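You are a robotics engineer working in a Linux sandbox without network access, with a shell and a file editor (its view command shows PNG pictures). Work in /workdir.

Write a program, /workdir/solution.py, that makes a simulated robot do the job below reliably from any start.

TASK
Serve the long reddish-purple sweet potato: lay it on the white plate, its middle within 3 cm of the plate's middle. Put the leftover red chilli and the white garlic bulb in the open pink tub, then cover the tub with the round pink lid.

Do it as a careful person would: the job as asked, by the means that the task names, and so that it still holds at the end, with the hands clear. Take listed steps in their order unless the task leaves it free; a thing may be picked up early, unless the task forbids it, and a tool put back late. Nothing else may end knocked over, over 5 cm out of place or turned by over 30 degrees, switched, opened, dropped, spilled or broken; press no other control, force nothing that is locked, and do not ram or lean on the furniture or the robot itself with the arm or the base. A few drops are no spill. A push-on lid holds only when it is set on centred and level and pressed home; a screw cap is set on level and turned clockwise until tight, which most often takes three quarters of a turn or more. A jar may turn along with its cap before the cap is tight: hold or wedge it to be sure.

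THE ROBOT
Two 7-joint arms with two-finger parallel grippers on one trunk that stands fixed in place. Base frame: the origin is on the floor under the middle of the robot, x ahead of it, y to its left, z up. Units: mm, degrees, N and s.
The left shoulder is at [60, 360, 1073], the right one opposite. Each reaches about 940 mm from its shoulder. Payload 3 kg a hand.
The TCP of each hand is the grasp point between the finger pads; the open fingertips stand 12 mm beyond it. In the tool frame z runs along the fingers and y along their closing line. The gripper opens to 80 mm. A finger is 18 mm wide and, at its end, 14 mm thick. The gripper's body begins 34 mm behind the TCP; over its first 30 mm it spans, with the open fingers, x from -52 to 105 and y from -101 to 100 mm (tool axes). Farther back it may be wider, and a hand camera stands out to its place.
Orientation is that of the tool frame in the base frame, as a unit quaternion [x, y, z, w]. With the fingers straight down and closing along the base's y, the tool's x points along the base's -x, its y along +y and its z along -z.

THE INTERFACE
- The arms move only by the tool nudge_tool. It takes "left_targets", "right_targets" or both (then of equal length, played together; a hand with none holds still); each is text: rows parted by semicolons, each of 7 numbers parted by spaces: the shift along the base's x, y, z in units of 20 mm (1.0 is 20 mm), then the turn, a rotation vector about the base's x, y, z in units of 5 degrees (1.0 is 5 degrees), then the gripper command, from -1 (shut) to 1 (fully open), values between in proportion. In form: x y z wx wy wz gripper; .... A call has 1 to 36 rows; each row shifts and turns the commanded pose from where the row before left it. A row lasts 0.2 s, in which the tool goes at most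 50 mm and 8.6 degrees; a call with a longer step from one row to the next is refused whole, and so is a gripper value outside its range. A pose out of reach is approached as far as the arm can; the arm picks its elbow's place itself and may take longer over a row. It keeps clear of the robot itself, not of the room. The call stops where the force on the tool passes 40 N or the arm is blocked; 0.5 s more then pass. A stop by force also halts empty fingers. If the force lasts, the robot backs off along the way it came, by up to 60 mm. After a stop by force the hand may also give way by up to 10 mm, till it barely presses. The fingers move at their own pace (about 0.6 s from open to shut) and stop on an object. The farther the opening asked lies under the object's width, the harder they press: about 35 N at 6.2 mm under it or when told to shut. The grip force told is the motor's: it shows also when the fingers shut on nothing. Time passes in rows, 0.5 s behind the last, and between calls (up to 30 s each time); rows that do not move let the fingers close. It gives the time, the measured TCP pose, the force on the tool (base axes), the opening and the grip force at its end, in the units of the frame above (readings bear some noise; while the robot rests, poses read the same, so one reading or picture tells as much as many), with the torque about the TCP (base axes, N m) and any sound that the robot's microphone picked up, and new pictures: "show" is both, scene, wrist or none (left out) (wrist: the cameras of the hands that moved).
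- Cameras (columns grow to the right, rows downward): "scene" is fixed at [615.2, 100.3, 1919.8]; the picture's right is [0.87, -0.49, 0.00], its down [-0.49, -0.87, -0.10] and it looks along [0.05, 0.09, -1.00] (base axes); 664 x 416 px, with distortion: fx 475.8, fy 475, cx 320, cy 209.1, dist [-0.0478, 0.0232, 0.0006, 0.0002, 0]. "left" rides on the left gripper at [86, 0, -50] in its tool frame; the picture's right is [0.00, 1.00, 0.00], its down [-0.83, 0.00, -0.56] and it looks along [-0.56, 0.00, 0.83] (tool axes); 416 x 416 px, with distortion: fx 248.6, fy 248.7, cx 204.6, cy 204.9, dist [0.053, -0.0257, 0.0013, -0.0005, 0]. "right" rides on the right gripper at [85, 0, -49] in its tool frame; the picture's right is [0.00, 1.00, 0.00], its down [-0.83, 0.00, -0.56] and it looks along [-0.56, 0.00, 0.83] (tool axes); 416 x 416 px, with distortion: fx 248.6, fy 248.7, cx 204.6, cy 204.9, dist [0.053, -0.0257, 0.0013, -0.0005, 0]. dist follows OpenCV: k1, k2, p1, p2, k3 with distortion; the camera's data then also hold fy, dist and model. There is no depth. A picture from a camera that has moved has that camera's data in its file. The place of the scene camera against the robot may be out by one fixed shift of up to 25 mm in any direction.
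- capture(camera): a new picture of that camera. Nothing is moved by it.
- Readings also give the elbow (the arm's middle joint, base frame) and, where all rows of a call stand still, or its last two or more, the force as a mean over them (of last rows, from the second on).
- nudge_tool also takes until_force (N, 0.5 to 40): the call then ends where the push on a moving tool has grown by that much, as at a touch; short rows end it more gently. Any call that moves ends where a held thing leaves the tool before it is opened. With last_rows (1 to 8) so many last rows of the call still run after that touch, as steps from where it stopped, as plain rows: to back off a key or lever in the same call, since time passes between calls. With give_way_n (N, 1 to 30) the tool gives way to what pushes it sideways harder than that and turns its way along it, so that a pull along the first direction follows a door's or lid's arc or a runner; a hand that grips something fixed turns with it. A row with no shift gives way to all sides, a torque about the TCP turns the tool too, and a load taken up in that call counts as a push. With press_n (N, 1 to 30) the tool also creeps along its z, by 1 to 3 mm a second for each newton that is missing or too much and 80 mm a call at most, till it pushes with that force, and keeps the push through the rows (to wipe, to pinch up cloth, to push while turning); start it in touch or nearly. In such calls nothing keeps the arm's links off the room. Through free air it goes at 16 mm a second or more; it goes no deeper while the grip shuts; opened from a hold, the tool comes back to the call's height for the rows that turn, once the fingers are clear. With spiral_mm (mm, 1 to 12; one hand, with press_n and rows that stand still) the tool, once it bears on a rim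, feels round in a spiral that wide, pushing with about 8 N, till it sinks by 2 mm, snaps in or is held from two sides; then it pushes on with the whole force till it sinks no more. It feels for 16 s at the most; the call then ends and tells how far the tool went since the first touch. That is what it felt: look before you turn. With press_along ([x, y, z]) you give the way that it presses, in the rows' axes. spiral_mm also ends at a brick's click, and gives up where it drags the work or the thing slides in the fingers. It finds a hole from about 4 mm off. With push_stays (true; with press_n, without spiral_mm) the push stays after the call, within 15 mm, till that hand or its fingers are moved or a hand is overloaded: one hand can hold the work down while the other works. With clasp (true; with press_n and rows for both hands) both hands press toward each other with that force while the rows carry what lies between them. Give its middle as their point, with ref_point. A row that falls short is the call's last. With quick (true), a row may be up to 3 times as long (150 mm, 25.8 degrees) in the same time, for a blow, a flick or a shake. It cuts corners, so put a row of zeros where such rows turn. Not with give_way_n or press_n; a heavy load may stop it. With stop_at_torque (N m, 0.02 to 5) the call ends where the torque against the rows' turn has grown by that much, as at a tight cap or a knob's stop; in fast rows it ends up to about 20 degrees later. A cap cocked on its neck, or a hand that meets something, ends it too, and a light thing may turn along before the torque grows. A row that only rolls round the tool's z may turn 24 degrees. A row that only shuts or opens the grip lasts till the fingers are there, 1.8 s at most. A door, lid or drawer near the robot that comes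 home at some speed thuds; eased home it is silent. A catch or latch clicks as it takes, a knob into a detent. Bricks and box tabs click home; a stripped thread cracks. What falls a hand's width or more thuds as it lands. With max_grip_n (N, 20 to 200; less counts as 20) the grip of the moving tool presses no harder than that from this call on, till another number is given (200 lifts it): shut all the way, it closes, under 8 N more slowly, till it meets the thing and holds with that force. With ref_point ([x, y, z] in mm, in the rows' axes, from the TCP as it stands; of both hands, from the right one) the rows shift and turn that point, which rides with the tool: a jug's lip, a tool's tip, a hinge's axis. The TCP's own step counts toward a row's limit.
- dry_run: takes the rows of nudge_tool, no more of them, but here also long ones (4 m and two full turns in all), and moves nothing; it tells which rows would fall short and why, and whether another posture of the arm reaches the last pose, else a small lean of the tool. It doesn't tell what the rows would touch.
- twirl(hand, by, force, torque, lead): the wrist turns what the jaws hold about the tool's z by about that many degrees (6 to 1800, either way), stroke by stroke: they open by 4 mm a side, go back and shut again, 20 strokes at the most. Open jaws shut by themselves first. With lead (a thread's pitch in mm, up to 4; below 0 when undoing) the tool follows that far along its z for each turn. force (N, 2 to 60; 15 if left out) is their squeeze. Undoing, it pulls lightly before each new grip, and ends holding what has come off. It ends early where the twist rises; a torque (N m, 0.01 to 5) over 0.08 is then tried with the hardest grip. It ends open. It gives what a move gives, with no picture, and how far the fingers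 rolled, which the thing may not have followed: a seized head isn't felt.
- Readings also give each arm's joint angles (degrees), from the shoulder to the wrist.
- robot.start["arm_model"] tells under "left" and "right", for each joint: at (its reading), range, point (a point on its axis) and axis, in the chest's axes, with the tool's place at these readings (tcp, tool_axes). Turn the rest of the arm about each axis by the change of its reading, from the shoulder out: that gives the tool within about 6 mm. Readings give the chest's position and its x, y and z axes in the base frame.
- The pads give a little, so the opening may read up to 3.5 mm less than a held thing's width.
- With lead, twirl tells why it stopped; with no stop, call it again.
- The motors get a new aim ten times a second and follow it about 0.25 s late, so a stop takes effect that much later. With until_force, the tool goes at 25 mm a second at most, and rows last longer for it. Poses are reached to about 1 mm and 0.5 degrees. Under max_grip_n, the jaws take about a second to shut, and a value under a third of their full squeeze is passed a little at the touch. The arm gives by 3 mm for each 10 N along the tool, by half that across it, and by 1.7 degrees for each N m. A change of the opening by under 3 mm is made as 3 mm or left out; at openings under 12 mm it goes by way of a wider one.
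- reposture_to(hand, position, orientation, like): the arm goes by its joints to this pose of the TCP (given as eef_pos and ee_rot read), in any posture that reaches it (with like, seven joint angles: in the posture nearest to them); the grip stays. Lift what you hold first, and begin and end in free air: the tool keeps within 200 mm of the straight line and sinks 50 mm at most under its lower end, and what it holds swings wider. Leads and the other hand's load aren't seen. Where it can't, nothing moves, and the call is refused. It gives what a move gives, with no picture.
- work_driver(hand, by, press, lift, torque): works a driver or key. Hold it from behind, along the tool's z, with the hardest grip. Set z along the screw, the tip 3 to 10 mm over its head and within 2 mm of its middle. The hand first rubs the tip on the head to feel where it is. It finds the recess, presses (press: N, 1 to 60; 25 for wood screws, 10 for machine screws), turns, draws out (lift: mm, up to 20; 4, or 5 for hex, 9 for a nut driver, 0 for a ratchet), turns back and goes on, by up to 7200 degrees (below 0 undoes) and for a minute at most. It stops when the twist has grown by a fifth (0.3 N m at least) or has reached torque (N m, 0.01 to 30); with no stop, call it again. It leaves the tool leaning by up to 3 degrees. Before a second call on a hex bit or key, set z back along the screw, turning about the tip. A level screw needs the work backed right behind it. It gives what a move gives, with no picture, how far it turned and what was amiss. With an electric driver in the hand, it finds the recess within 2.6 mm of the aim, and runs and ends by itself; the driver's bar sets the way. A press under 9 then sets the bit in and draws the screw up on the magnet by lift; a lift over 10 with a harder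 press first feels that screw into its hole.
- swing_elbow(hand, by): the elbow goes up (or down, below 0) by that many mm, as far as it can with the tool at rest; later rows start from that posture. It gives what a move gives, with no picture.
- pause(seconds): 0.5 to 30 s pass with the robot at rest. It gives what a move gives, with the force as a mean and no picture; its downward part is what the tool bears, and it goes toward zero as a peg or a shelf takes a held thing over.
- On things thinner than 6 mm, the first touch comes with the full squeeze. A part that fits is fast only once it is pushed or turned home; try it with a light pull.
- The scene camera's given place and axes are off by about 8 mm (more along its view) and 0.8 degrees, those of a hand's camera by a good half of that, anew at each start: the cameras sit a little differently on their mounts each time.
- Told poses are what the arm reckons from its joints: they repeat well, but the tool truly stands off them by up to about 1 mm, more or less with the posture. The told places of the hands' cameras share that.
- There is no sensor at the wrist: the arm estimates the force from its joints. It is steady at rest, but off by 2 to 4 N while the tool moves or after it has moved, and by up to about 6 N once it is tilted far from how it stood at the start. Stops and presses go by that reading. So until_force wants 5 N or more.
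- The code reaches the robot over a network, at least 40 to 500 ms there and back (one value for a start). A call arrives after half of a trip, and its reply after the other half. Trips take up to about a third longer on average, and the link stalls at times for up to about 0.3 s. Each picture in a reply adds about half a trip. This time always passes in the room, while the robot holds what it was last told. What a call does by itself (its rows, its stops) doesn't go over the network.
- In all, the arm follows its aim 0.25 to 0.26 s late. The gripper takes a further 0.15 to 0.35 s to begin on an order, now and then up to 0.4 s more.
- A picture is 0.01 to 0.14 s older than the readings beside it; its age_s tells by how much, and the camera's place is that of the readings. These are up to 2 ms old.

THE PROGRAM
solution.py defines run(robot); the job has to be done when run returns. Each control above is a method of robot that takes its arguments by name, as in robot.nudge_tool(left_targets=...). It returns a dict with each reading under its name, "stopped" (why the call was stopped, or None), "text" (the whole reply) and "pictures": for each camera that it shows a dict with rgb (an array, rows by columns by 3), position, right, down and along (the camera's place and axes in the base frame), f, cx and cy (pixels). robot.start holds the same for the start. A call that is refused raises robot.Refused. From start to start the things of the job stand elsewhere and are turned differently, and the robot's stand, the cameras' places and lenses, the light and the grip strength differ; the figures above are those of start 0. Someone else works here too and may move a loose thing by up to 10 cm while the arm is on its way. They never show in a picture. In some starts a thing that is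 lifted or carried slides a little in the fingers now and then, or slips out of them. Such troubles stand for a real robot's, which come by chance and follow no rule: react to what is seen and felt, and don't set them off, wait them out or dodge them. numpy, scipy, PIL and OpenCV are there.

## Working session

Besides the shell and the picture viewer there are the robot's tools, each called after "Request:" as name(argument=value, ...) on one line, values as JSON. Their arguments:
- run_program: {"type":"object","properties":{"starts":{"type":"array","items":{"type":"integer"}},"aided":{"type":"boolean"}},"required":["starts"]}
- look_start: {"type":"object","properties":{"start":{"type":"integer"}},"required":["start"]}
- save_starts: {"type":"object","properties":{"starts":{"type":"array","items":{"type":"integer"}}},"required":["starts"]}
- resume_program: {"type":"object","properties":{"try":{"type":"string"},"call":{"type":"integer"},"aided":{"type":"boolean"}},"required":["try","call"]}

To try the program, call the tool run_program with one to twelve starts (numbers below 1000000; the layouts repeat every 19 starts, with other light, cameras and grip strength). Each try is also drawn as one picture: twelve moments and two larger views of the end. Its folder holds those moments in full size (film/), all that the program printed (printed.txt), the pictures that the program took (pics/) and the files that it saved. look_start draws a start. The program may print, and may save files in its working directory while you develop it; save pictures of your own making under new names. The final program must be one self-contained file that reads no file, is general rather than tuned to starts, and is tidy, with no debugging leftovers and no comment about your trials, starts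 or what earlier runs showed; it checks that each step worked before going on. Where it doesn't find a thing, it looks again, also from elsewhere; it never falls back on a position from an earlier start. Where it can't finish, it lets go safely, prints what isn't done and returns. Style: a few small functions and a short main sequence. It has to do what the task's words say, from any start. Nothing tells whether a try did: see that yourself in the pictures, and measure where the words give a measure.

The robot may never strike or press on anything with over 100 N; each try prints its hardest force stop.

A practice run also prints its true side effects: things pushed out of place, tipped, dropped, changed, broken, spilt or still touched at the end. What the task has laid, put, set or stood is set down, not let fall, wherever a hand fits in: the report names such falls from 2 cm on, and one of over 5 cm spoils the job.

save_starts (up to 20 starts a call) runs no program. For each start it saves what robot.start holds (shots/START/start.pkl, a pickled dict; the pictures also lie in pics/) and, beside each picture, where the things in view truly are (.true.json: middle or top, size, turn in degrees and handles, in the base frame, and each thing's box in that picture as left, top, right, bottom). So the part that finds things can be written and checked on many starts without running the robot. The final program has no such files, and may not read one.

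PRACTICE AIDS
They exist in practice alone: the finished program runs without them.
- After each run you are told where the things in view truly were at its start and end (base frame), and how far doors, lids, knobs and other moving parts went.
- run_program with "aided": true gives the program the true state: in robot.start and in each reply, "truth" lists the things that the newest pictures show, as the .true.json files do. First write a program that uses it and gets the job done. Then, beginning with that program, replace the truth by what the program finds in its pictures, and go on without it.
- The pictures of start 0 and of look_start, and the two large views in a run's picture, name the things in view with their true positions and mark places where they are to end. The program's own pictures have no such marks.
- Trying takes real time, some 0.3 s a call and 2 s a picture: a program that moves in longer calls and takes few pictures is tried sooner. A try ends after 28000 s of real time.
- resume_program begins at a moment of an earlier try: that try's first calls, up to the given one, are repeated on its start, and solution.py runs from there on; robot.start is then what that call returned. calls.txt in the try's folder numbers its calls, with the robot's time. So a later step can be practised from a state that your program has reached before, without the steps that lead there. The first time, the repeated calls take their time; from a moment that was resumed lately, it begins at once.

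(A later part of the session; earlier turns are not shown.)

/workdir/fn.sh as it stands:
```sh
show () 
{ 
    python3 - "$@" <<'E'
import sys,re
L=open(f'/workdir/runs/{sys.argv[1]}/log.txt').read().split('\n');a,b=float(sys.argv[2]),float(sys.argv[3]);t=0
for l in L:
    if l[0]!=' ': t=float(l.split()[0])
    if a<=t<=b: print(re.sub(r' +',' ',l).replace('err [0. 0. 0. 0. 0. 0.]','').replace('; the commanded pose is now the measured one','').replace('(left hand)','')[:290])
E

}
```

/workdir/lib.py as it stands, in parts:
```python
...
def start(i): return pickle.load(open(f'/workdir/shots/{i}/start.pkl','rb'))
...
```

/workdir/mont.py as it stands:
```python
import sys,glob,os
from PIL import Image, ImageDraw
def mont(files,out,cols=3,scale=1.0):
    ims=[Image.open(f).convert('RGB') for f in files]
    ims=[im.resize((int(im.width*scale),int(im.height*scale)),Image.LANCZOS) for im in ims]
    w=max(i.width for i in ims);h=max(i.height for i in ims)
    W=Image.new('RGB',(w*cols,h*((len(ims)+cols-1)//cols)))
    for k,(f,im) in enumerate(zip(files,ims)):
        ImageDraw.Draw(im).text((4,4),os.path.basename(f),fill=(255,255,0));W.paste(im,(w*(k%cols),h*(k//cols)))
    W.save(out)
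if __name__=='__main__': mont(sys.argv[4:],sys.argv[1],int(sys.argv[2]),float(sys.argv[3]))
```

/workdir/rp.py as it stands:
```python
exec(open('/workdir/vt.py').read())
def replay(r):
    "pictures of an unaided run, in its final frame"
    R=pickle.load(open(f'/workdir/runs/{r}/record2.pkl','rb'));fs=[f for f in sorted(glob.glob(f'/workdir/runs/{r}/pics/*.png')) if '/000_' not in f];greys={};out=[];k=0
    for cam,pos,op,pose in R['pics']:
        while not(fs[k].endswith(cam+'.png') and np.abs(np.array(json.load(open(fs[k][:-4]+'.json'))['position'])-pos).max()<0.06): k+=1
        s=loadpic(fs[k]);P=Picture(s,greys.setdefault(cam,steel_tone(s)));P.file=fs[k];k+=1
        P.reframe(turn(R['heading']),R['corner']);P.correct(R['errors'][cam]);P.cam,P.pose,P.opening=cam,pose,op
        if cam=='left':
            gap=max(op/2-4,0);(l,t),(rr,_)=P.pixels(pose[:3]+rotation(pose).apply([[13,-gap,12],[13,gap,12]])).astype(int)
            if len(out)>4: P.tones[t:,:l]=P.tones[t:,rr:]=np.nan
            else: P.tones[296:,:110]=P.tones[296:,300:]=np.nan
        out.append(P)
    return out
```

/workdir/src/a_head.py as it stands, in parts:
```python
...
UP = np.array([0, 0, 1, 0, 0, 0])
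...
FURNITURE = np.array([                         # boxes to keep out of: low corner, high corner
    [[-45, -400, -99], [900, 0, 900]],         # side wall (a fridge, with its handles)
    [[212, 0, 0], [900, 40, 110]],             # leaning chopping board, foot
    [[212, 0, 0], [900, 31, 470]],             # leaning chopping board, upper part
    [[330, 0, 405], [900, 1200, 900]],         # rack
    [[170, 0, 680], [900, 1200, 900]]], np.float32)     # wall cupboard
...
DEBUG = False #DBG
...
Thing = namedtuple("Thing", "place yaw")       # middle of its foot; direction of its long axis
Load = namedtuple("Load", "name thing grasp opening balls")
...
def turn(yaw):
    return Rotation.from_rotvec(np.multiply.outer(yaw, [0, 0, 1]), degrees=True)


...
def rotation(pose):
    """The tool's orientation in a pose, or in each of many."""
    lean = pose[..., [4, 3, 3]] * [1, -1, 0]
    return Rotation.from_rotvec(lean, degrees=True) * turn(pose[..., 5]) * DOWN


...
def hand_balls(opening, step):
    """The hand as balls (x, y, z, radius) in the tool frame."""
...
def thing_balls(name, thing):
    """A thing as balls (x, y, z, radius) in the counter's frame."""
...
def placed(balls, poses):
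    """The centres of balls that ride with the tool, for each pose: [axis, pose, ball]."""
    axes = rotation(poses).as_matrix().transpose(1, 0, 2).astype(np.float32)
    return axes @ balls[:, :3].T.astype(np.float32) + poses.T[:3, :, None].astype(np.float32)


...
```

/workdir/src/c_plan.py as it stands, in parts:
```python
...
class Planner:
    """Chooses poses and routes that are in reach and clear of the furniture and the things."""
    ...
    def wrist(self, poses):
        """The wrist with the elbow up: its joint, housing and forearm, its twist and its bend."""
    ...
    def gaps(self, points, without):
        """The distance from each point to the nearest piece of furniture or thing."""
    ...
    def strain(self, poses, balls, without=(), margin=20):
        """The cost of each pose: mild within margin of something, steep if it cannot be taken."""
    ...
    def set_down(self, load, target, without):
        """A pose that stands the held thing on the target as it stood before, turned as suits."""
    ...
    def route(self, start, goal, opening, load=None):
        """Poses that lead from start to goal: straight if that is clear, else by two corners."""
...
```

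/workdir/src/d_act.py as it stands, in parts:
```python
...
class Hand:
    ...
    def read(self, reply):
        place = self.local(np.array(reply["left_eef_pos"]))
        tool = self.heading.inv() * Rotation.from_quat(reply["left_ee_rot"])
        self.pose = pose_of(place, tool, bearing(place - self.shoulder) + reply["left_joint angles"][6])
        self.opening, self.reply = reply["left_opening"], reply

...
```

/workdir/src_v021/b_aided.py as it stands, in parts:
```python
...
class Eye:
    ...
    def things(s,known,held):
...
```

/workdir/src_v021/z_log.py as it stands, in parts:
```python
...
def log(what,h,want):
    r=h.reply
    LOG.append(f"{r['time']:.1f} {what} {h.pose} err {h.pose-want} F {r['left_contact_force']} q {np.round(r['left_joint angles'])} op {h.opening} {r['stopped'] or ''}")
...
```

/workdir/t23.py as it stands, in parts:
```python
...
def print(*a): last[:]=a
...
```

Request:
run_program(starts=[53,41,42,43,44,45,47,49,51,52,54,55], aided=false)

```text
start 53: the program ran to its end; ended at 275 s after 136 calls; force stops 0; side effects: none; picture: runs/025_start53/film.png
truly, at the start (base frame, mm): sweet potato middle [187.0, 756.0, 880.0], turned 46.0 degrees; plate middle [410.0, 523.0, 871.0], turned -45.0 degrees; chilli middle [186.0, 659.0, 867.0], turned 51.0 degrees; washing tub middle [583.0, 661.0, 923.0], turned -45.0 degrees; garlic middle [298.0, 868.0, 882.0], turned 46.0 degrees; tub lid middle [491.0, 866.0, 882.0], turned -45.0 degrees; fridge freezer door middle [832.0, 29.0, 1265.0], turned to 0.0 degrees (shut 0.0, open 112.0)
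truly, at the end (base frame, mm): sweet potato middle [411.0, 525.0, 884.0], turned 60.0 degrees; plate middle [410.0, 523.0, 871.0], turned -45.0 degrees; washing tub middle [582.0, 659.0, 923.0], turned -44.0 degrees; tub lid middle [578.0, 657.0, 1008.0], turned -81.0 degrees; mug middle [344.0, 717.0, 910.0], turned 105.0 degrees; chopping board middle [718.0, 590.0, 1090.0], turned -135.0 degrees; sieve middle [390.0, 920.0, 1182.0], turned -45.0 degrees
truly, parts that move: fridge freezer door turns from 0 (shut) to 112 (open) degrees: 0 at the start, 0 to 0 on the way, 0 at the end; corner cupboard door turns from 0 (shut) to 95 (open) degrees: 0 at the start, 0 to 0 on the way, 0 at the end
unconfirmed chilli
REL chilli z 59 short -0.9 low 9 mean 31
unconfirmed tub
REL garlic z 57 short 2.8 low 32 mean 32

start 41: the program ran to its end; ended at 263 s after 130 calls; force stops 0; side effects: chilli was let fall 4 cm into its place; garlic was let fall 3 cm into its place; picture: runs/025_start41/film.png
truly, at the start (base frame, mm): sweet potato middle [642.0, 400.0, 880.0], turned 1.0 degrees; plate middle [639.0, 69.0, 871.0], turned 96.0 degrees; chilli middle [610.0, 280.0, 867.0], turned 104.0 degrees; washing tub middle [880.0, 55.0, 923.0], turned -90.0 degrees; garlic middle [825.0, 403.0, 882.0], turned 1.0 degrees; tub lid middle [960.0, 265.0, 882.0], turned -90.0 degrees
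truly, at the end (base frame, mm): sweet potato middle [637.0, 69.0, 884.0], turned 2.0 degrees; plate middle [639.0, 69.0, 871.0], turned 96.0 degrees; washing tub middle [860.0, 54.0, 923.0], turned -92.0 degrees; tub lid middle [860.0, 54.0, 1008.0], turned -114.0 degrees; mug middle [750.0, 263.0, 910.0], turned 60.0 degrees; chopping board middle [925.0, -91.0, 1090.0], turned 180.0 degrees
truly, parts that move: right sink door turns from 0 (shut) to 95 (open) degrees: 0 at the start, 0 to 0 on the way, 0 at the end; corner cupboard door turns from 0 (shut) to 95 (open) degrees: 0 at the start, 0 to 0 on the way, 0 at the end
unconfirmed plate
REL chilli z 66 short 0.2 low 8 mean 36
REL garlic z 62 short -1.1 low 36 mean 36

start 42: the program ran to its end; ended at 319 s after 137 calls; force stops 1, the hardest at 45 N; side effects: chilli was let fall 3 cm into its place; picture: runs/025_start42/film.png
truly, at the start (base frame, mm): sweet potato middle [585.0, 373.0, 880.0], turned 1.0 degrees; plate middle [560.0, 80.0, 871.0], turned -90.0 degrees; chilli middle [502.0, 287.0, 867.0], turned -90.0 degrees; washing tub middle [780.0, 55.0, 923.0], turned -90.0 degrees; garlic middle [725.0, 403.0, 882.0], turned 1.0 degrees; tub lid middle [860.0, 265.0, 882.0], turned -90.0 degrees; sieve middle [827.0, 375.0, 1182.0], turned -90.0 degrees; mug middle [650.0, 263.0, 910.0], turned 60.0 degrees
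truly, at the end (base frame, mm): sweet potato middle [560.0, 80.0, 884.0], turned 9.0 degrees; plate middle [560.0, 80.0, 871.0], turned -90.0 degrees; washing tub middle [775.0, 31.0, 923.0], turned -82.0 degrees; tub lid middle [779.0, 56.0, 1008.0], turned -91.0 degrees; mug middle [639.0, 248.0, 910.0], turned 35.0 degrees; fridge freezer door middle [508.0, -568.0, 1265.0], turned to 0.0 degrees (shut 0.0, open 112.0); chopping board middle [825.0, -91.0, 1090.0], turned 180.0 degrees; sieve middle [827.0, 375.0, 1182.0], turned -113.0 degrees
truly, parts that move: right sink door turns from 0 (shut) to 95 (open) degrees: 0 at the start, 0 to 0 on the way, 0 at the end; corner cupboard door turns from 0 (shut) to 95 (open) degrees: 0 at the start, 0 to 0 on the way, 0 at the end; fridge freezer door turns from 0 (shut) to 112 (open) degrees: 0 at the start, 0 to 0 on the way, 0 at the end
REL chilli z 62 short 1.7 low 11 mean 34
REL garlic z 57 short 2.4 low 31 mean 31
unconfirmed lid
Trying again: the hand did not get where it was to go (stopped in row 9 (left hand): the force on the tool passed its limit at 45 N (the readings are from after the stop); the commanded pose is now the measured one).

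start 43: the program ran to its end; ended at 286 s after 144 calls; force stops 0; side effects: chilli was let fall 2 cm into its place; garlic was let fall 2 cm into its place; picture: runs/025_start43/film.png
truly, at the start (base frame, mm): sweet potato middle [617.0, 402.0, 880.0], turned 1.0 degrees; plate middle [610.0, 80.0, 871.0], turned -90.0 degrees; chilli middle [573.0, 319.0, 867.0], turned -44.0 degrees; washing tub middle [830.0, 55.0, 923.0], turned -90.0 degrees; garlic middle [775.0, 403.0, 882.0], turned 1.0 degrees; tub lid middle [910.0, 265.0, 882.0], turned -90.0 degrees
truly, at the end (base frame, mm): sweet potato middle [610.0, 79.0, 884.0], turned 19.0 degrees; plate middle [610.0, 80.0, 871.0], turned -90.0 degrees; washing tub middle [839.0, 57.0, 923.0], turned -91.0 degrees; tub lid middle [836.0, 57.0, 1008.0], turned -127.0 degrees; mug middle [700.0, 263.0, 910.0], turned 60.0 degrees; chopping board middle [875.0, -91.0, 1090.0], turned 180.0 degrees; fridge freezer door middle [558.0, -568.0, 1265.0], turned to 0.0 degrees (shut 0.0, open 112.0); sieve middle [877.0, 375.0, 1182.0], turned -90.0 degrees
truly, parts that move: right sink door turns from 0 (shut) to 95 (open) degrees: 0 at the start, 0 to 0 on the way, 0 at the end; corner cupboard door turns from 0 (shut) to 95 (open) degrees: 0 at the start, 0 to 0 on the way, 0 at the end; fridge freezer door turns from 0 (shut) to 112 (open) degrees: 0 at the start, 0 to 0 on the way, 0 at the end
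Trying again: the chilli is not in the hand.
REL chilli z 61 short 0.7 low 8 mean 32
REL garlic z 54 short -0.7 low 29 mean 29

start 44: the program ran to its end; ended at 284 s after 137 calls; force stops 0; side effects: chilli was let fall 3 cm into its place; picture: runs/025_start44/film.png
truly, at the start (base frame, mm): sweet potato middle [552.0, 497.0, 880.0], turned 1.0 degrees; plate middle [560.0, 180.0, 871.0], turned -90.0 degrees; chilli middle [482.0, 438.0, 867.0], turned -177.0 degrees; washing tub middle [780.0, 155.0, 923.0], turned -90.0 degrees; garlic middle [693.0, 477.0, 882.0], turned -177.0 degrees; tub lid middle [860.0, 365.0, 882.0], turned -90.0 degrees
truly, at the end (base frame, mm): sweet potato middle [561.0, 181.0, 884.0], turned 14.0 degrees; plate middle [560.0, 180.0, 871.0], turned -90.0 degrees; washing tub middle [783.0, 159.0, 923.0], turned -92.0 degrees; tub lid middle [782.0, 153.0, 1008.0], turned -126.0 degrees; mug middle [650.0, 363.0, 910.0], turned 60.0 degrees; fridge freezer door middle [508.0, -468.0, 1265.0], turned to 0.0 degrees (shut 0.0, open 112.0); chopping board middle [825.0, 9.0, 1090.0], turned 180.0 degrees; sieve middle [826.0, 475.0, 1182.0], turned -90.0 degrees
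truly, parts that move: fridge freezer door turns from 0 (shut) to 112 (open) degrees: 0 at the start, 0 to 0 on the way, 0 at the end; right sink door turns from 0 (shut) to 95 (open) degrees: 0 at the start, 0 to 0 on the way, 0 at the end; corner cupboard door turns from 0 (shut) to 95 (open) degrees: 0 at the start, 0 to 0 on the way, 0 at the end
REL chilli z 62 short 1.7 low 11 mean 33
REL garlic z 56 short 1.4 low 30 mean 30

start 45: the program ran to its end; ended at 298 s after 141 calls; force stops 0; side effects: none; picture: runs/025_start45/film.png
truly, at the start (base frame, mm): sweet potato middle [704.0, 385.0, 880.0], turned 1.0 degrees; plate middle [660.0, 80.0, 871.0], turned -90.0 degrees; chilli middle [621.0, 251.0, 867.0], turned -99.0 degrees; washing tub middle [880.0, 55.0, 923.0], turned -90.0 degrees; garlic middle [825.0, 403.0, 882.0], turned 1.0 degrees; tub lid middle [960.0, 265.0, 882.0], turned -90.0 degrees; sieve middle [927.0, 375.0, 1182.0], turned -90.0 degrees
truly, at the end (base frame, mm): sweet potato middle [659.0, 80.0, 884.0], turned 6.0 degrees; plate middle [660.0, 80.0, 871.0], turned -90.0 degrees; washing tub middle [857.0, 54.0, 923.0], turned -91.0 degrees; tub lid middle [858.0, 52.0, 1008.0], turned -102.0 degrees; mug middle [750.0, 263.0, 910.0], turned 60.0 degrees; chopping board middle [925.0, -91.0, 1090.0], turned 180.0 degrees; sieve middle [927.0, 375.0, 1182.0], turned -90.0 degrees
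truly, parts that move: right sink door turns from 0 (shut) to 95 (open) degrees: 0 at the start, 0 to 0 on the way, 0 at the end; corner cupboard door turns from 0 (shut) to 95 (open) degrees: 0 at the start, 0 to 0 on the way, 0 at the end
Trying again: something is in the way of the fingers at the chilli.
REL chilli z 61 short -2.4 low 9 mean 32
REL garlic z 60 short -0.8 low 35 mean 35

start 47: the program ran to its end; ended at 251 s after 126 calls; force stops 0; side effects: chilli was let fall 3 cm into its place; garlic was let fall 4 cm into its place; picture: runs/025_start47/film.png
truly, at the start (base frame, mm): sweet potato middle [667.0, 403.0, 880.0], turned 1.0 degrees; plate middle [660.0, 80.0, 871.0], turned -90.0 degrees; chilli middle [583.0, 314.0, 867.0], turned 127.0 degrees; washing tub middle [880.0, 55.0, 923.0], turned -90.0 degrees; garlic middle [780.0, 384.0, 882.0], turned -163.0 degrees; tub lid middle [960.0, 265.0, 882.0], turned -90.0 degrees
truly, at the end (base frame, mm): sweet potato middle [658.0, 81.0, 884.0], turned 15.0 degrees; plate middle [660.0, 80.0, 871.0], turned -90.0 degrees; washing tub middle [857.0, 51.0, 923.0], turned -92.0 degrees; tub lid middle [858.0, 49.0, 1008.0], turned -102.0 degrees; mug middle [750.0, 263.0, 910.0], turned 60.0 degrees; chopping board middle [925.0, -91.0, 1090.0], turned -180.0 degrees; sieve middle [926.0, 375.0, 1182.0], turned -90.0 degrees
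truly, parts that move: right sink door turns from 0 (shut) to 95 (open) degrees: 0 at the start, 0 to 0 on the way, 0 at the end; corner cupboard door turns from 0 (shut) to 95 (open) degrees: 0 at the start, 0 to 0 on the way, 0 at the end
REL chilli z 61 short -2.0 low 7 mean 32
REL garlic z 62 short -0.4 low 36 mean 36

start 49: the program ran to its end; ended at 304 s after 136 calls; force stops 0; side effects: garlic was let fall 3 cm into its place; picture: runs/025_start49/film.png
truly, at the start (base frame, mm): sweet potato middle [552.0, 483.0, 880.0], turned 1.0 degrees; plate middle [560.0, 180.0, 871.0], turned -90.0 degrees; chilli middle [521.0, 350.0, 867.0], turned 39.0 degrees; washing tub middle [780.0, 155.0, 923.0], turned -90.0 degrees; garlic middle [655.0, 495.0, 882.0], turned -22.0 degrees; tub lid middle [860.0, 365.0, 882.0], turned -90.0 degrees; sieve middle [826.0, 475.0, 1182.0], turned -90.0 degrees; mug middle [650.0, 363.0, 910.0], turned 60.0 degrees
truly, at the end (base frame, mm): sweet potato middle [561.0, 181.0, 884.0], turned 15.0 degrees; plate middle [560.0, 180.0, 871.0], turned -90.0 degrees; washing tub middle [784.0, 160.0, 923.0], turned -89.0 degrees; tub lid middle [783.0, 157.0, 1008.0], turned -126.0 degrees; mug middle [650.0, 363.0, 910.0], turned 60.0 degrees; fridge freezer door middle [508.0, -468.0, 1265.0], turned to 0.0 degrees (shut 0.0, open 112.0); chopping board middle [825.0, 9.0, 1090.0], turned 180.0 degrees; sieve middle [826.0, 475.0, 1182.0], turned -90.0 degrees
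truly, parts that move: right sink door turns from 0 (shut) to 95 (open) degrees: 0 at the start, 0 to 0 on the way, 0 at the end; corner cupboard door turns from 0 (shut) to 95 (open) degrees: 0 at the start, 0 to 0 on the way, 0 at the end; fridge freezer door turns from 0 (shut) to 112 (open) degrees: 0 at the start, 0 to 0 on the way, 0 at the end
REL chilli z 61 short 0.7 low 10 mean 33
unconfirmed tub
REL garlic z 54 short -0.3 low 29 mean 29

start 51: the program ran to its end; ended at 292 s after 131 calls; force stops 0; side effects: garlic was let fall 2 cm into its place; picture: runs/025_start51/film.png
truly, at the start (base frame, mm): sweet potato middle [575.0, 383.0, 880.0], turned 1.0 degrees; plate middle [610.0, 80.0, 871.0], turned -90.0 degrees; chilli middle [582.0, 260.0, 867.0], turned -71.0 degrees; washing tub middle [830.0, 55.0, 923.0], turned -90.0 degrees; garlic middle [723.0, 382.0, 882.0], turned 137.0 degrees; tub lid middle [910.0, 265.0, 882.0], turned -90.0 degrees; sieve middle [877.0, 375.0, 1182.0], turned -90.0 degrees
truly, at the end (base frame, mm): sweet potato middle [611.0, 81.0, 884.0], turned 20.0 degrees; plate middle [610.0, 80.0, 871.0], turned -90.0 degrees; washing tub middle [839.0, 56.0, 923.0], turned -90.0 degrees; tub lid middle [832.0, 60.0, 1008.0], turned -116.0 degrees; mug middle [700.0, 263.0, 910.0], turned 60.0 degrees; chopping board middle [875.0, -91.0, 1090.0], turned 180.0 degrees; fridge freezer door middle [558.0, -568.0, 1265.0], turned to 0.0 degrees (shut 0.0, open 112.0); sieve middle [877.0, 375.0, 1182.0], turned -90.0 degrees
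truly, parts that move: right sink door turns from 0 (shut) to 95 (open) degrees: 0 at the start, 0 to 0 on the way, 0 at the end; corner cupboard door turns from 0 (shut) to 95 (open) degrees: 0 at the start, 0 to 0 on the way, 0 at the end; fridge freezer door turns from 0 (shut) to 112 (open) degrees: 0 at the start, 0 to 0 on the way, 0 at the end
REL chilli z 60 short 0.2 low 9 mean 32
REL garlic z 54 short -0.1 low 29 mean 29

start 52: the program ran to its end; ended at 249 s after 129 calls; force stops 0; side effects: chilli was let fall 4 cm into its place; garlic was let fall 3 cm into its place; picture: runs/025_start52/film.png
truly, at the start (base frame, mm): sweet potato middle [613.0, 497.0, 880.0], turned 1.0 degrees; plate middle [560.0, 180.0, 871.0], turned -90.0 degrees; chilli middle [522.0, 409.0, 867.0], turned 87.0 degrees; washing tub middle [780.0, 155.0, 923.0], turned -90.0 degrees; garlic middle [725.0, 503.0, 882.0], turned 1.0 degrees; tub lid middle [860.0, 365.0, 882.0], turned -90.0 degrees; sieve middle [827.0, 475.0, 1182.0], turned -90.0 degrees; mug middle [650.0, 363.0, 910.0], turned 60.0 degrees
truly, at the end (base frame, mm): sweet potato middle [561.0, 181.0, 884.0], turned 10.0 degrees; plate middle [560.0, 180.0, 871.0], turned -90.0 degrees; washing tub middle [782.0, 157.0, 923.0], turned -91.0 degrees; tub lid middle [780.0, 158.0, 1008.0], turned -126.0 degrees; mug middle [650.0, 363.0, 910.0], turned 60.0 degrees; fridge freezer door middle [508.0, -468.0, 1265.0], turned to 0.0 degrees (shut 0.0, open 112.0); chopping board middle [825.0, 9.0, 1090.0], turned 180.0 degrees; sieve middle [827.0, 475.0, 1182.0], turned -90.0 degrees
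truly, parts that move: fridge freezer door turns from 0 (shut) to 112 (open) degrees: 0 at the start, 0 to 0 on the way, 0 at the end; right sink door turns from 0 (shut) to 95 (open) degrees: 0 at the start, 0 to 0 on the way, 0 at the end; corner cupboard door turns from 0 (shut) to 95 (open) degrees: 0 at the start, 0 to 0 on the way, 0 at the end
REL chilli z 62 short 2.3 low 11 mean 34
REL garlic z 57 short 2.0 low 31 mean 31

start 54: the program ran to its end; ended at 363 s after 179 calls; force stops 0; side effects: chilli was let fall 4 cm into its place; picture: runs/025_start54/film.png
truly, at the start (base frame, mm): sweet potato middle [603.0, 385.0, 880.0], turned 1.0 degrees; plate middle [560.0, 80.0, 871.0], turned -90.0 degrees; chilli middle [540.0, 267.0, 867.0], turned 116.0 degrees; washing tub middle [780.0, 55.0, 923.0], turned -90.0 degrees; garlic middle [725.0, 403.0, 882.0], turned 1.0 degrees; tub lid middle [860.0, 265.0, 882.0], turned -90.0 degrees; sieve middle [827.0, 375.0, 1182.0], turned -90.0 degrees; mug middle [650.0, 263.0, 910.0], turned 60.0 degrees
truly, at the end (base frame, mm): sweet potato middle [561.0, 81.0, 884.0], turned 1.0 degrees; plate middle [560.0, 80.0, 871.0], turned -90.0 degrees; washing tub middle [778.0, 55.0, 923.0], turned -90.0 degrees; tub lid middle [775.0, 55.0, 1008.0], turned -113.0 degrees; mug middle [650.0, 263.0, 910.0], turned 60.0 degrees; fridge freezer door middle [508.0, -568.0, 1265.0], turned to 0.0 degrees (shut 0.0, open 112.0); chopping board middle [825.0, -91.0, 1090.0], turned 180.0 degrees; sieve middle [827.0, 375.0, 1182.0], turned -90.0 degrees
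truly, parts that move: right sink door turns from 0 (shut) to 95 (open) degrees: 0 at the start, 0 to 0 on the way, 0 at the end; corner cupboard door turns from 0 (shut) to 95 (open) degrees: 0 at the start, 0 to 0 on the way, 0 at the end; fridge freezer door turns from 0 (shut) to 112 (open) degrees: 0 at the start, 0 to 0 on the way, 0 at the end
REL chilli z 61 short 0.7 low 11 mean 33
REL garlic z 58 short 3.6 low 33 mean 33
Trying again: something is in the way of the fingers at the lid.

start 55: the program ran to its end; ended at 293 s after 139 calls; force stops 0; side effects: none; picture: runs/025_start55/film.png
truly, at the start (base frame, mm): sweet potato middle [587.0, 374.0, 880.0], turned 1.0 degrees; plate middle [610.0, 80.0, 871.0], turned -90.0 degrees; chilli middle [548.0, 226.0, 867.0], turned 23.0 degrees; washing tub middle [830.0, 55.0, 923.0], turned -90.0 degrees; garlic middle [716.0, 372.0, 882.0], turned -176.0 degrees; tub lid middle [910.0, 265.0, 882.0], turned -90.0 degrees; sieve middle [876.0, 375.0, 1182.0], turned -90.0 degrees; mug middle [700.0, 263.0, 910.0], turned 60.0 degrees
truly, at the end (base frame, mm): sweet potato middle [611.0, 80.0, 884.0], turned 20.0 degrees; plate middle [610.0, 80.0, 871.0], turned -90.0 degrees; washing tub middle [830.0, 58.0, 923.0], turned -90.0 degrees; tub lid middle [828.0, 58.0, 1008.0], turned -114.0 degrees; mug middle [700.0, 263.0, 910.0], turned 60.0 degrees; chopping board middle [875.0, -91.0, 1090.0], turned -180.0 degrees; fridge freezer door middle [558.0, -568.0, 1265.0], turned to 0.0 degrees (shut 0.0, open 112.0); sieve middle [876.0, 375.0, 1182.0], turned -90.0 degrees
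truly, parts that move: right sink door turns from 0 (shut) to 95 (open) degrees: 0 at the start, 0 to 0 on the way, 0 at the end; corner cupboard door turns from 0 (shut) to 95 (open) degrees: 0 at the start, 0 to 0 on the way, 0 at the end; fridge freezer door turns from 0 (shut) to 112 (open) degrees: 0 at the start, 0 to 0 on the way, 0 at the end
REL chilli z 61 short 0.1 low 8 mean 32
REL garlic z 58 short 3.2 low 33 mean 33
```

```bash
cd /workdir; . fn.sh; show 025_start42 200 330 | grep -v swing | cut -c1-215; ls runs/025_start42/pics | grep png | tail -9
```

```text
201.7 grip [ 362. 201. 57.3 22.2 21.3 -215.6]  F [0.5, 0.8, -2.2] q [ 16. 50. 12. 71. -47. 57. -167.] op 57.8 
203.9 grip [ 362. 201. 57.3 22.2 21.3 -215.6]  F [0.6, 0.8, -2.4] q [ 16. 50. 12. 71. -47. 57. -167.] op 41.8 
207.6 move [ 362.3 201.4 188.5 22.6 21.3 -216. ] err [ 0.1 0.7 -1.1 0. 0. -0.3] F [0.3, -1.6, -1.7] q [ 16. 42. 15. 66. -43. 67. -175.] op 41.8 
209.8 move [ 252.9 189.1 248.1 34.5 -8.9 -189.9] err [ 0.4 0.4 -0.5 0.3 0.1 0.3] F [-1.6, -0.1, -0.1] q [ 2. 11. 22. 113. -22. 23. -150.] op 41.8 
213.2 grip [ 252.5 188. 248.4 34.5 -8.9 -190.2]  F [-2.1, 0.3, 1.1] q [ 2. 11. 23. 113. -23. 23. -150.] op 79.7 
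 PIC 15 left
 tub [338.8 161.1 0. ] 0 moved 0.5
 potato [117.2 185.2 0. ] 7 moved 2.1
 chilli [356.2 167.7 0. ] 176 moved 35.4
 garlic [363.5 200.9 0. ] 0 moved 47.3
216.9 grip [ 252.5 188. 248.4 34.5 -8.9 -190.2]  F [-2.3, 0.1, 1.0] q [ 2. 11. 23. 113. -23. 23. -150.] op 47.9 
222.8 move [ 270.8 251.8 228.8 31.4 1. -110.1] err [ 0.6 0.1 0.1 0.1 -0.2 0.2] F [-1.3, -1.6, 0.8] q [ 9. 12. 10. 111. -26. 30. -72.] op 47.9 
227.2 move [300.6 313.5 202.2 28.5 10.6 -36.2] err [-0.3 -0.3 0.4 0. -0. 0.4] F [-0.8, -0.8, -0.9] q [ 16. 16. -1. 106. -29. 36. -1.] op 47.9 
231.6 move [419.5 368.7 112.4 25.5 19.6 36.7] err [ 1.2 -0.2 1.4 0. -0.3 -0.1] F [-0.7, -0.3, -0.4] q [ 20. 44. -15. 76. -22. 40. 63.] op 47.9 
 PIC 16 left
237.9 move [295.4 405.1 208.6 31.7 14.2 -34.4] err [-0.4 1.2 -0.2 0.3 0.1 -0.1] F [1.1, -1.2, -0.3] q [ 12. 12. -6. 113. -34. 28. -2.] op 47.9 
242.3 move [ 286.6 382.8 218.1 36.8 8.9 -103.4] err [ 0.2 0.4 0.4 -0.2 0.1 -0.1] F [-1.2, 0.4, -0.9] q [ 6. 9. 1. 117. -37. 21. -66.] op 47.9 
246.7 move [ 296.5 358.3 230.6 42.9 3. -176.2] err [-0. -1. -0.1 -0.1 -0.3 -0.1] F [-2.3, -1.4, 0.6] q [ -2. 10. 9. 117. -41. 13. -134.] op 47.9 
249.9 grip [ 296.4 358.5 230.6 42.9 2.8 -176.2]  F [-1.9, -1.8, 0.7] q [ -2. 10. 9. 117. -40. 13. -134.] op 79.9 
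 PIC 17 left
 lid [346. 424.8 0. ] 0 moved 91.3
256.1 move [ 279.4 373. 208.3 36.5 -1.1 -124.2] err [-0.5 1.2 -0.1 -0.1 0. 0.4] F [-1.4, -0.9, 0.3] q [ -2. 9. 9. 121. -18. 14. -102.] op 79.9 
259.8 move [277.3 400.7 176.3 29.9 -5.5 -72.3] err [ 0.1 -0.4 0.1 -0.2 -0.3 0. ] F [-2.0, -1.6, 1.1] q [ -3. 11. 8. 121. 3. 18. -70.] op 79.9 
263.6 move [345.6 425.1 112. 24. -8.9 -23. ] err [-0.3 0.3 1. -0.1 0. 0.1] F [-2.4, -0.6, 1.1] q [ -0. 28. 3. 103. 14. 25. -32.] op 79.9 
 PIC 18 left
 lid [345.8 423.5 0. ] 0 moved 1.3
266.7 move [346. 424. 110.5 24. -8.8 -23.1] err [ 0.2 0.5 -0.5 -0.1 0.1 -0. ] F [-2.3, -0.1, 0.7] q [ -0. 28. 3. 103. 14. 25. -32.] op 79.9 
270.5 move [345.9 423.5 41.3 24.1 -8.9 -23.1] err [ 0.1 0. 0.3 0. -0. -0. ] F [-2.3, -1.1, -0.9] q [ -1. 35. 5. 103. 16. 18. -35.] op 79.9 
272.8 grip [345.8 423.5 41.4 24.1 -8.9 -23.1]  F [-2.3, -1.6, -0.8] q [ -1. 35. 5. 103. 16. 18. -35.] op 22.1 
274.3 move [345.8 423.7 60.4 24.3 -8.8 -23.1] err [-0. 0.2 -1. 0.1 0.1 0. ] F [-2.1, -0.5, -3.1] q [ -1. 33. 5. 104. 15. 20. -34.] op 22.1 
278.9 move [336.2 374.1 143.9 26.1 -11. -20.9] err [ -2.6 213.1 -68.5 2. -2.1 2.3] F [-2.7, 0.6, 0.6] q [ 3. 24. 4. 105. 15. 24. -27.] op 22.3 stopped in row 9 : the force on the tool passed its limit at 45 N (the r
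286.4 move [339.8 160.1 208.8 23.8 -8.8 -22.9] err [ 1. -0.9 -3.6 -0.3 0.1 0.3] F [-2.1, 0.3, -0.2] q [17. 31. 8. 84. -8. 40. 4.] op 22.1 
288.8 move [339. 161.3 212.2 24.1 -8.7 -23.1] err [ 0.2 0.3 -0.2 -0.1 0.2 0. ] F [-1.0, 0.3, -0.5] q [17. 30. 8. 84. -8. 40. 4.] op 22.1 
292.2 move [338.7 161.3 166.5 24.3 -8.5 -23. ] err [-0.1 0.3 11.1 0.2 0.5 0.1] F [-0.1, 0.7, 1.7] q [17. 33. 7. 87. -9. 35. 5.] op 22.1 stopped in row 12 : the force on the tool changed by as much as was asked; the 
293.6 move [338.2 161.4 166.5 24.4 -9.2 -23.4] err [-0.6 0.4 11.1 0.3 -0.2 -0.3] F [0.0, 0.7, 1.7] q [17. 32. 7. 88. -8. 34. 5.] op 22.1 stopped in row 3 : the force on the tool changed by as much as was asked; the 
294.8 move [338.4 161.3 167. 23.9 -9.3 -23.2] err [ 0.2 -0.1 -1.5 -0.5 -0.1 0.1] F [-0.7, 0.4, -0.1] q [17. 33. 8. 88. -8. 35. 4.] op 22.1 
296.7 grip [338.5 161.2 167.6 23.9 -9.3 -23.2]  F [-0.6, 0.4, 0.6] q [17. 33. 8. 88. -8. 35. 4.] op 44.1 
298.7 move [338.8 161.3 237.9 23.9 -9.3 -23.2] err [0.3 0.1 0.3 0. 0. 0. ] F [-1.0, 0.0, -1.6] q [16. 29. 8. 82. -7. 43. 3.] op 44.1 
302.7 move [264.3 176. 248.3 28.9 -9.7 -81.4] err [ 0.4 -0.1 -0. 0.1 0.1 -0.1] F [-1.8, -0.4, -1.1] q [ 8. 14. 17. 106. -13. 30. -48.] op 44.1 
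306.5 move [ 247.7 187.1 306.9 33.1 -10.3 -137.3] err [-0.1 0.9 -0. -0.3 0.1 -0.3] F [-2.2, -0.6, 0.8] q [ 1. 7. 24. 109. -13. 31. -105.] op 44.1 
310.2 move [ 234.8 195.2 368.3 38.1 -11.2 -192.4] err [ 0. -0.2 -0.4 -0.1 -0.2 0. ] F [-3.2, -1.0, -0.7] q [ -2. 1. 26. 110. -10. 31. -162.] op 44.1 
313.6 grip [ 234.8 195.2 368.2 38.1 -11.1 -192.1]  F [-3.3, -1.0, -0.7] q [ -2. 1. 26. 110. -10. 31. -161.] op 79.9 
 PIC 19 left
 plate [121.1 185.1 0. ] 0 moved 2.5
 potato [118.1 184.8 0. ] 7 moved 1.3
 lid [338.1 161. 126. ] 0 moved 0.8
317.2 move [ 45.6 221.9 257.3 31.3 -12.8 -197.4] err [ 0.6 0.3 0.1 0.3 -0.2 -0.3] F [-1.8, -0.8, -0.3] q [ 10. -26. 21. 150. 11. 22. -175.] op 79.9 
 PIC 20 left
 plate [118.7 185. 0. ] 0 moved 2.4
 potato [118.5 184.5 0. ] 8 moved 1.0
086_left.png
091_left.png
102_left.png
114_left.png
123_left.png
132_left.png
140_left.png
164_left.png
167_left.png
```

View /workdir/runs/025_start42/film.png

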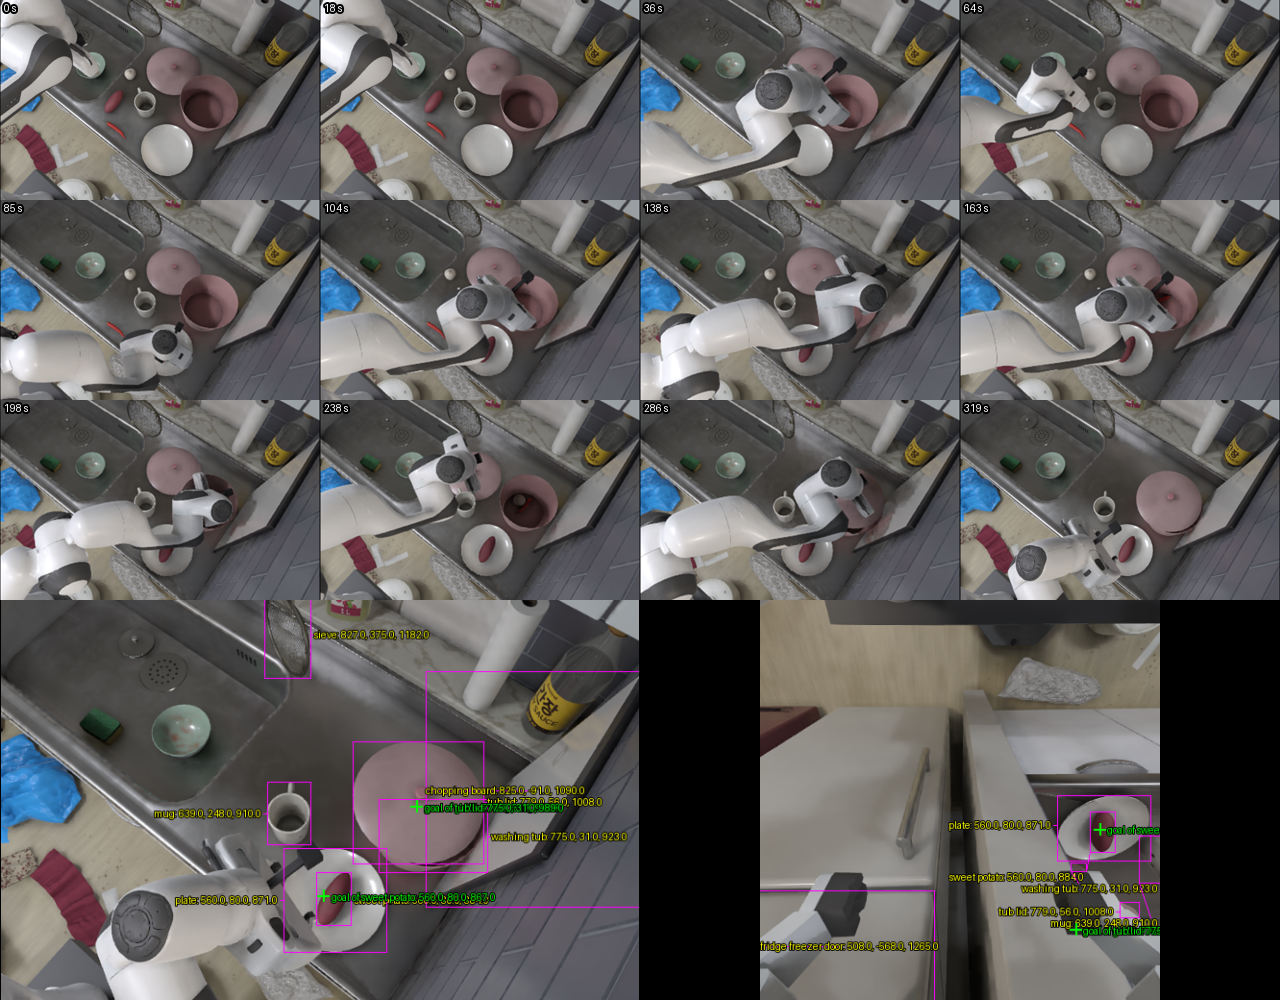

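```bash
cd /workdir; cat >> rp.py <<'E'
import re
exec(open('/workdir/src/c_plan.py').read())
def state(r,t):
    "planner with the things as known at time t; and the logged poses"
    i=int(r.split('start')[1]);s=start(i%19);R2=pickle.load(open(f'runs/{r}/record2.pkl','rb'))
    P=Planner(turn(R2['heading']).inv().apply(np.add(s["chest position"], s["arm_model"]["left"]["point"][0])-R2['corner']));poses=[]
    now=0
    for l in open(f'runs/{r}/log.txt'):
        m=re.match(r'([\d.]+) (\w+) \[([^\]]*)\].* q \[([^\]]*)\] op ([\d.]+)',l)
        if m: now=float(m[1]);poses.append((now,np.array(m[3].split(),float),float(m[5]),np.array(m[4].split(),float)))
        m=re.match(r'   (\w+) \[([^\]]*)\] (\S+)',l)
        if m and now<=t: P.things[m[1]]=Thing(np.array(m[2].split(),float),float(m[3]))
    return P,poses
def load_of(P,name,g,op):
    th=P.things.pop(name);b=thing_balls(name,th);b[:,:3]=rotation(g).inv().apply(b[:,:3]-g[:3]);return Load(name,th,g,op,b)
E
cat > t52.py <<'E'
exec(open('rp.py').read());DEBUG=True
P,poses=state('025_start42',275);print(P.things)
at=lambda t:min(poses,key=lambda p:abs(p[0]-t))[1]
L=load_of(P,'lid',at(272.8),22);g=P.set_down(L,P.things['tub'].place+[0,0,126],['tub']);print(g)
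way=P.route(at(274.3),g+45*UP,22,L)
balls=np.vstack([hand_balls(22,30),L.balls])
for a,b in zip(np.vstack([at(274.3),way]),way): print(P.strain(np.linspace(a,b,12),balls))
P.things.clear();F=FURNITURE;FURNITURE=F[:0]
for (t0,a,op,_),(t1,b,_,q) in zip(poses,poses[1:]):
    ps=np.linspace(a,b,12);H=hand_balls(op,18);w=P.wrist(ps)[0];pts=np.concatenate([placed(H,ps),w],2);g=P.gaps(pts,())-np.r_[H[:,3],53,53,50]
    if g.min()<35: print(t1,b,'sieve gap',g.min().round(),np.r_[H,np.zeros((3,4))][g.min(0).argmin()])
E
python3 t52.py; P=runs/025_start42/pics; python3 mont.py v/m.png 3 1 $P/123_left.png $P/132_left.png $P/140_left.png $P/164_left.png runs/025_start42/film/$(ls runs/025_start42/film | sed -n 10p) runs/025_start42/film/$(ls runs/025_start42/film | sed -n 11p)
```

```text
{'plate': Thing(place=array([118.6, 185.1,   0. ]), yaw=-0.0), 'tub': Thing(place=array([338.8, 161.1,   0. ]), yaw=0.0), 'lid': Thing(place=array([345.8, 423.5,   0. ]), yaw=0.0), 'mug': Thing(place=array([199.1, 352.6,   0. ]), yaw=60.0), 'potato': Thing(place=array([117.2, 185.2,   0. ]), yaw=7.0), 'chilli': Thing(place=array([356.2, 167.7,   0. ]), yaw=176.0), 'garlic': Thing(place=array([363.5, 200.9,   0. ]), yaw=0.0)}
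[(array([-0.]), np.float64(4.3))]
[338.8 161.1 167.4  24.1  -8.9 -23.1]
[[346. 424.  60.  24.  -9. -23.]
 [377. 432.  76.  24.  -9. -23.]
 [247. 277. 377.  24.  -9. -23.]
 [339. 161. 212.  24.  -9. -23.]] [1916.8 1225.3    4.3] 1916.8471183776855 20
[1916.8 1696.8 1516.6 1219.2  837.   396.6   17.1   12.8    8.9    5.7    8.3   12.3]
[ 12.3 493.8 303.2  16.6  14.    1.6   0.    1.8   5.8   0.    0.    0. ]
[0.  0.  0.  0.  0.  0.  0.  0.  0.3 0.1 0.  4.3]
168.4 [ 282.6  504.6   91.5    0.2   -0.2 -149.1] sieve gap 12.0 [ 89.   0. -63.  22.]
169.6 [ 282.6  504.6   91.2    0.2    0.1 -149.2] sieve gap 21.0 [   0.   50. -135.   40.]
171.5 [ 284.   507.8   90.7   -0.2   -0.3 -149.8] sieve gap 19.0 [   0.   50. -135.   40.]
175.2 [ 283.8  508.    20.7    0.1   -0.1 -149.3] sieve gap 19.0 [   0.   50. -135.   40.]
188.3 [ 362.2  200.2  190.5   22.8   21.5 -215.4] sieve gap 34.0 [  19.8 -100.   -84.    -0. ]
231.6 [419.5 368.7 112.4  25.5  19.6  36.7] sieve gap 25.0 [-16. 100. -42.  -0.]
232.8 [418.6 368.3 111.1  25.5  19.6  36.6] sieve gap 33.0 [   0.   50. -135.   40.]
237.9 [295.4 405.1 208.6  31.7  14.2 -34.4] sieve gap 23.0 [-16.  93. -34.  -0.]
242.3 [ 286.6  382.8  218.1   36.8    8.9 -103.4] sieve gap 20.0 [-16. 100. -42.  -0.]
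246.7 [ 296.5  358.3  230.6   42.9    3.  -176.2] sieve gap 34.0 [ 89.   0. -63.  22.]
256.1 [ 279.4  373.   208.3   36.5   -1.1 -124.2] sieve gap 35.0 [ 89.   0. -63.  22.]
259.8 [277.3 400.7 176.3  29.9  -5.5 -72.3] sieve gap 24.0 [-16. 100. -42.  -0.]
261.1 [277.2 400.8 176.1  29.9  -5.3 -72.5] sieve gap 24.0 [-16. 100. -42.  -0.]
263.6 [345.6 425.1 112.   24.   -8.9 -23. ] sieve gap 7.0 [-17.2 100.  -56.   -0. ]
264.9 [345.2 425.2 111.3  24.1  -8.9 -23.1] sieve gap 18.0 [   0.   50. -135.   40.]
266.7 [346.  424.  110.5  24.   -8.8 -23.1] sieve gap 17.0 [   0.   50. -135.   40.]
270.5 [345.9 423.5  41.3  24.1  -8.9 -23.1] sieve gap 17.0 [   0.   50. -135.   40.]
278.9 [336.2 374.1 143.9  26.1 -11.  -20.9] sieve gap 18.0 [-19.8 100.  -84.   -0. ]
286.4 [339.8 160.1 208.8  23.8  -8.8 -22.9] sieve gap 16.0 [-19.8 100.  -84.   -0. ]
```

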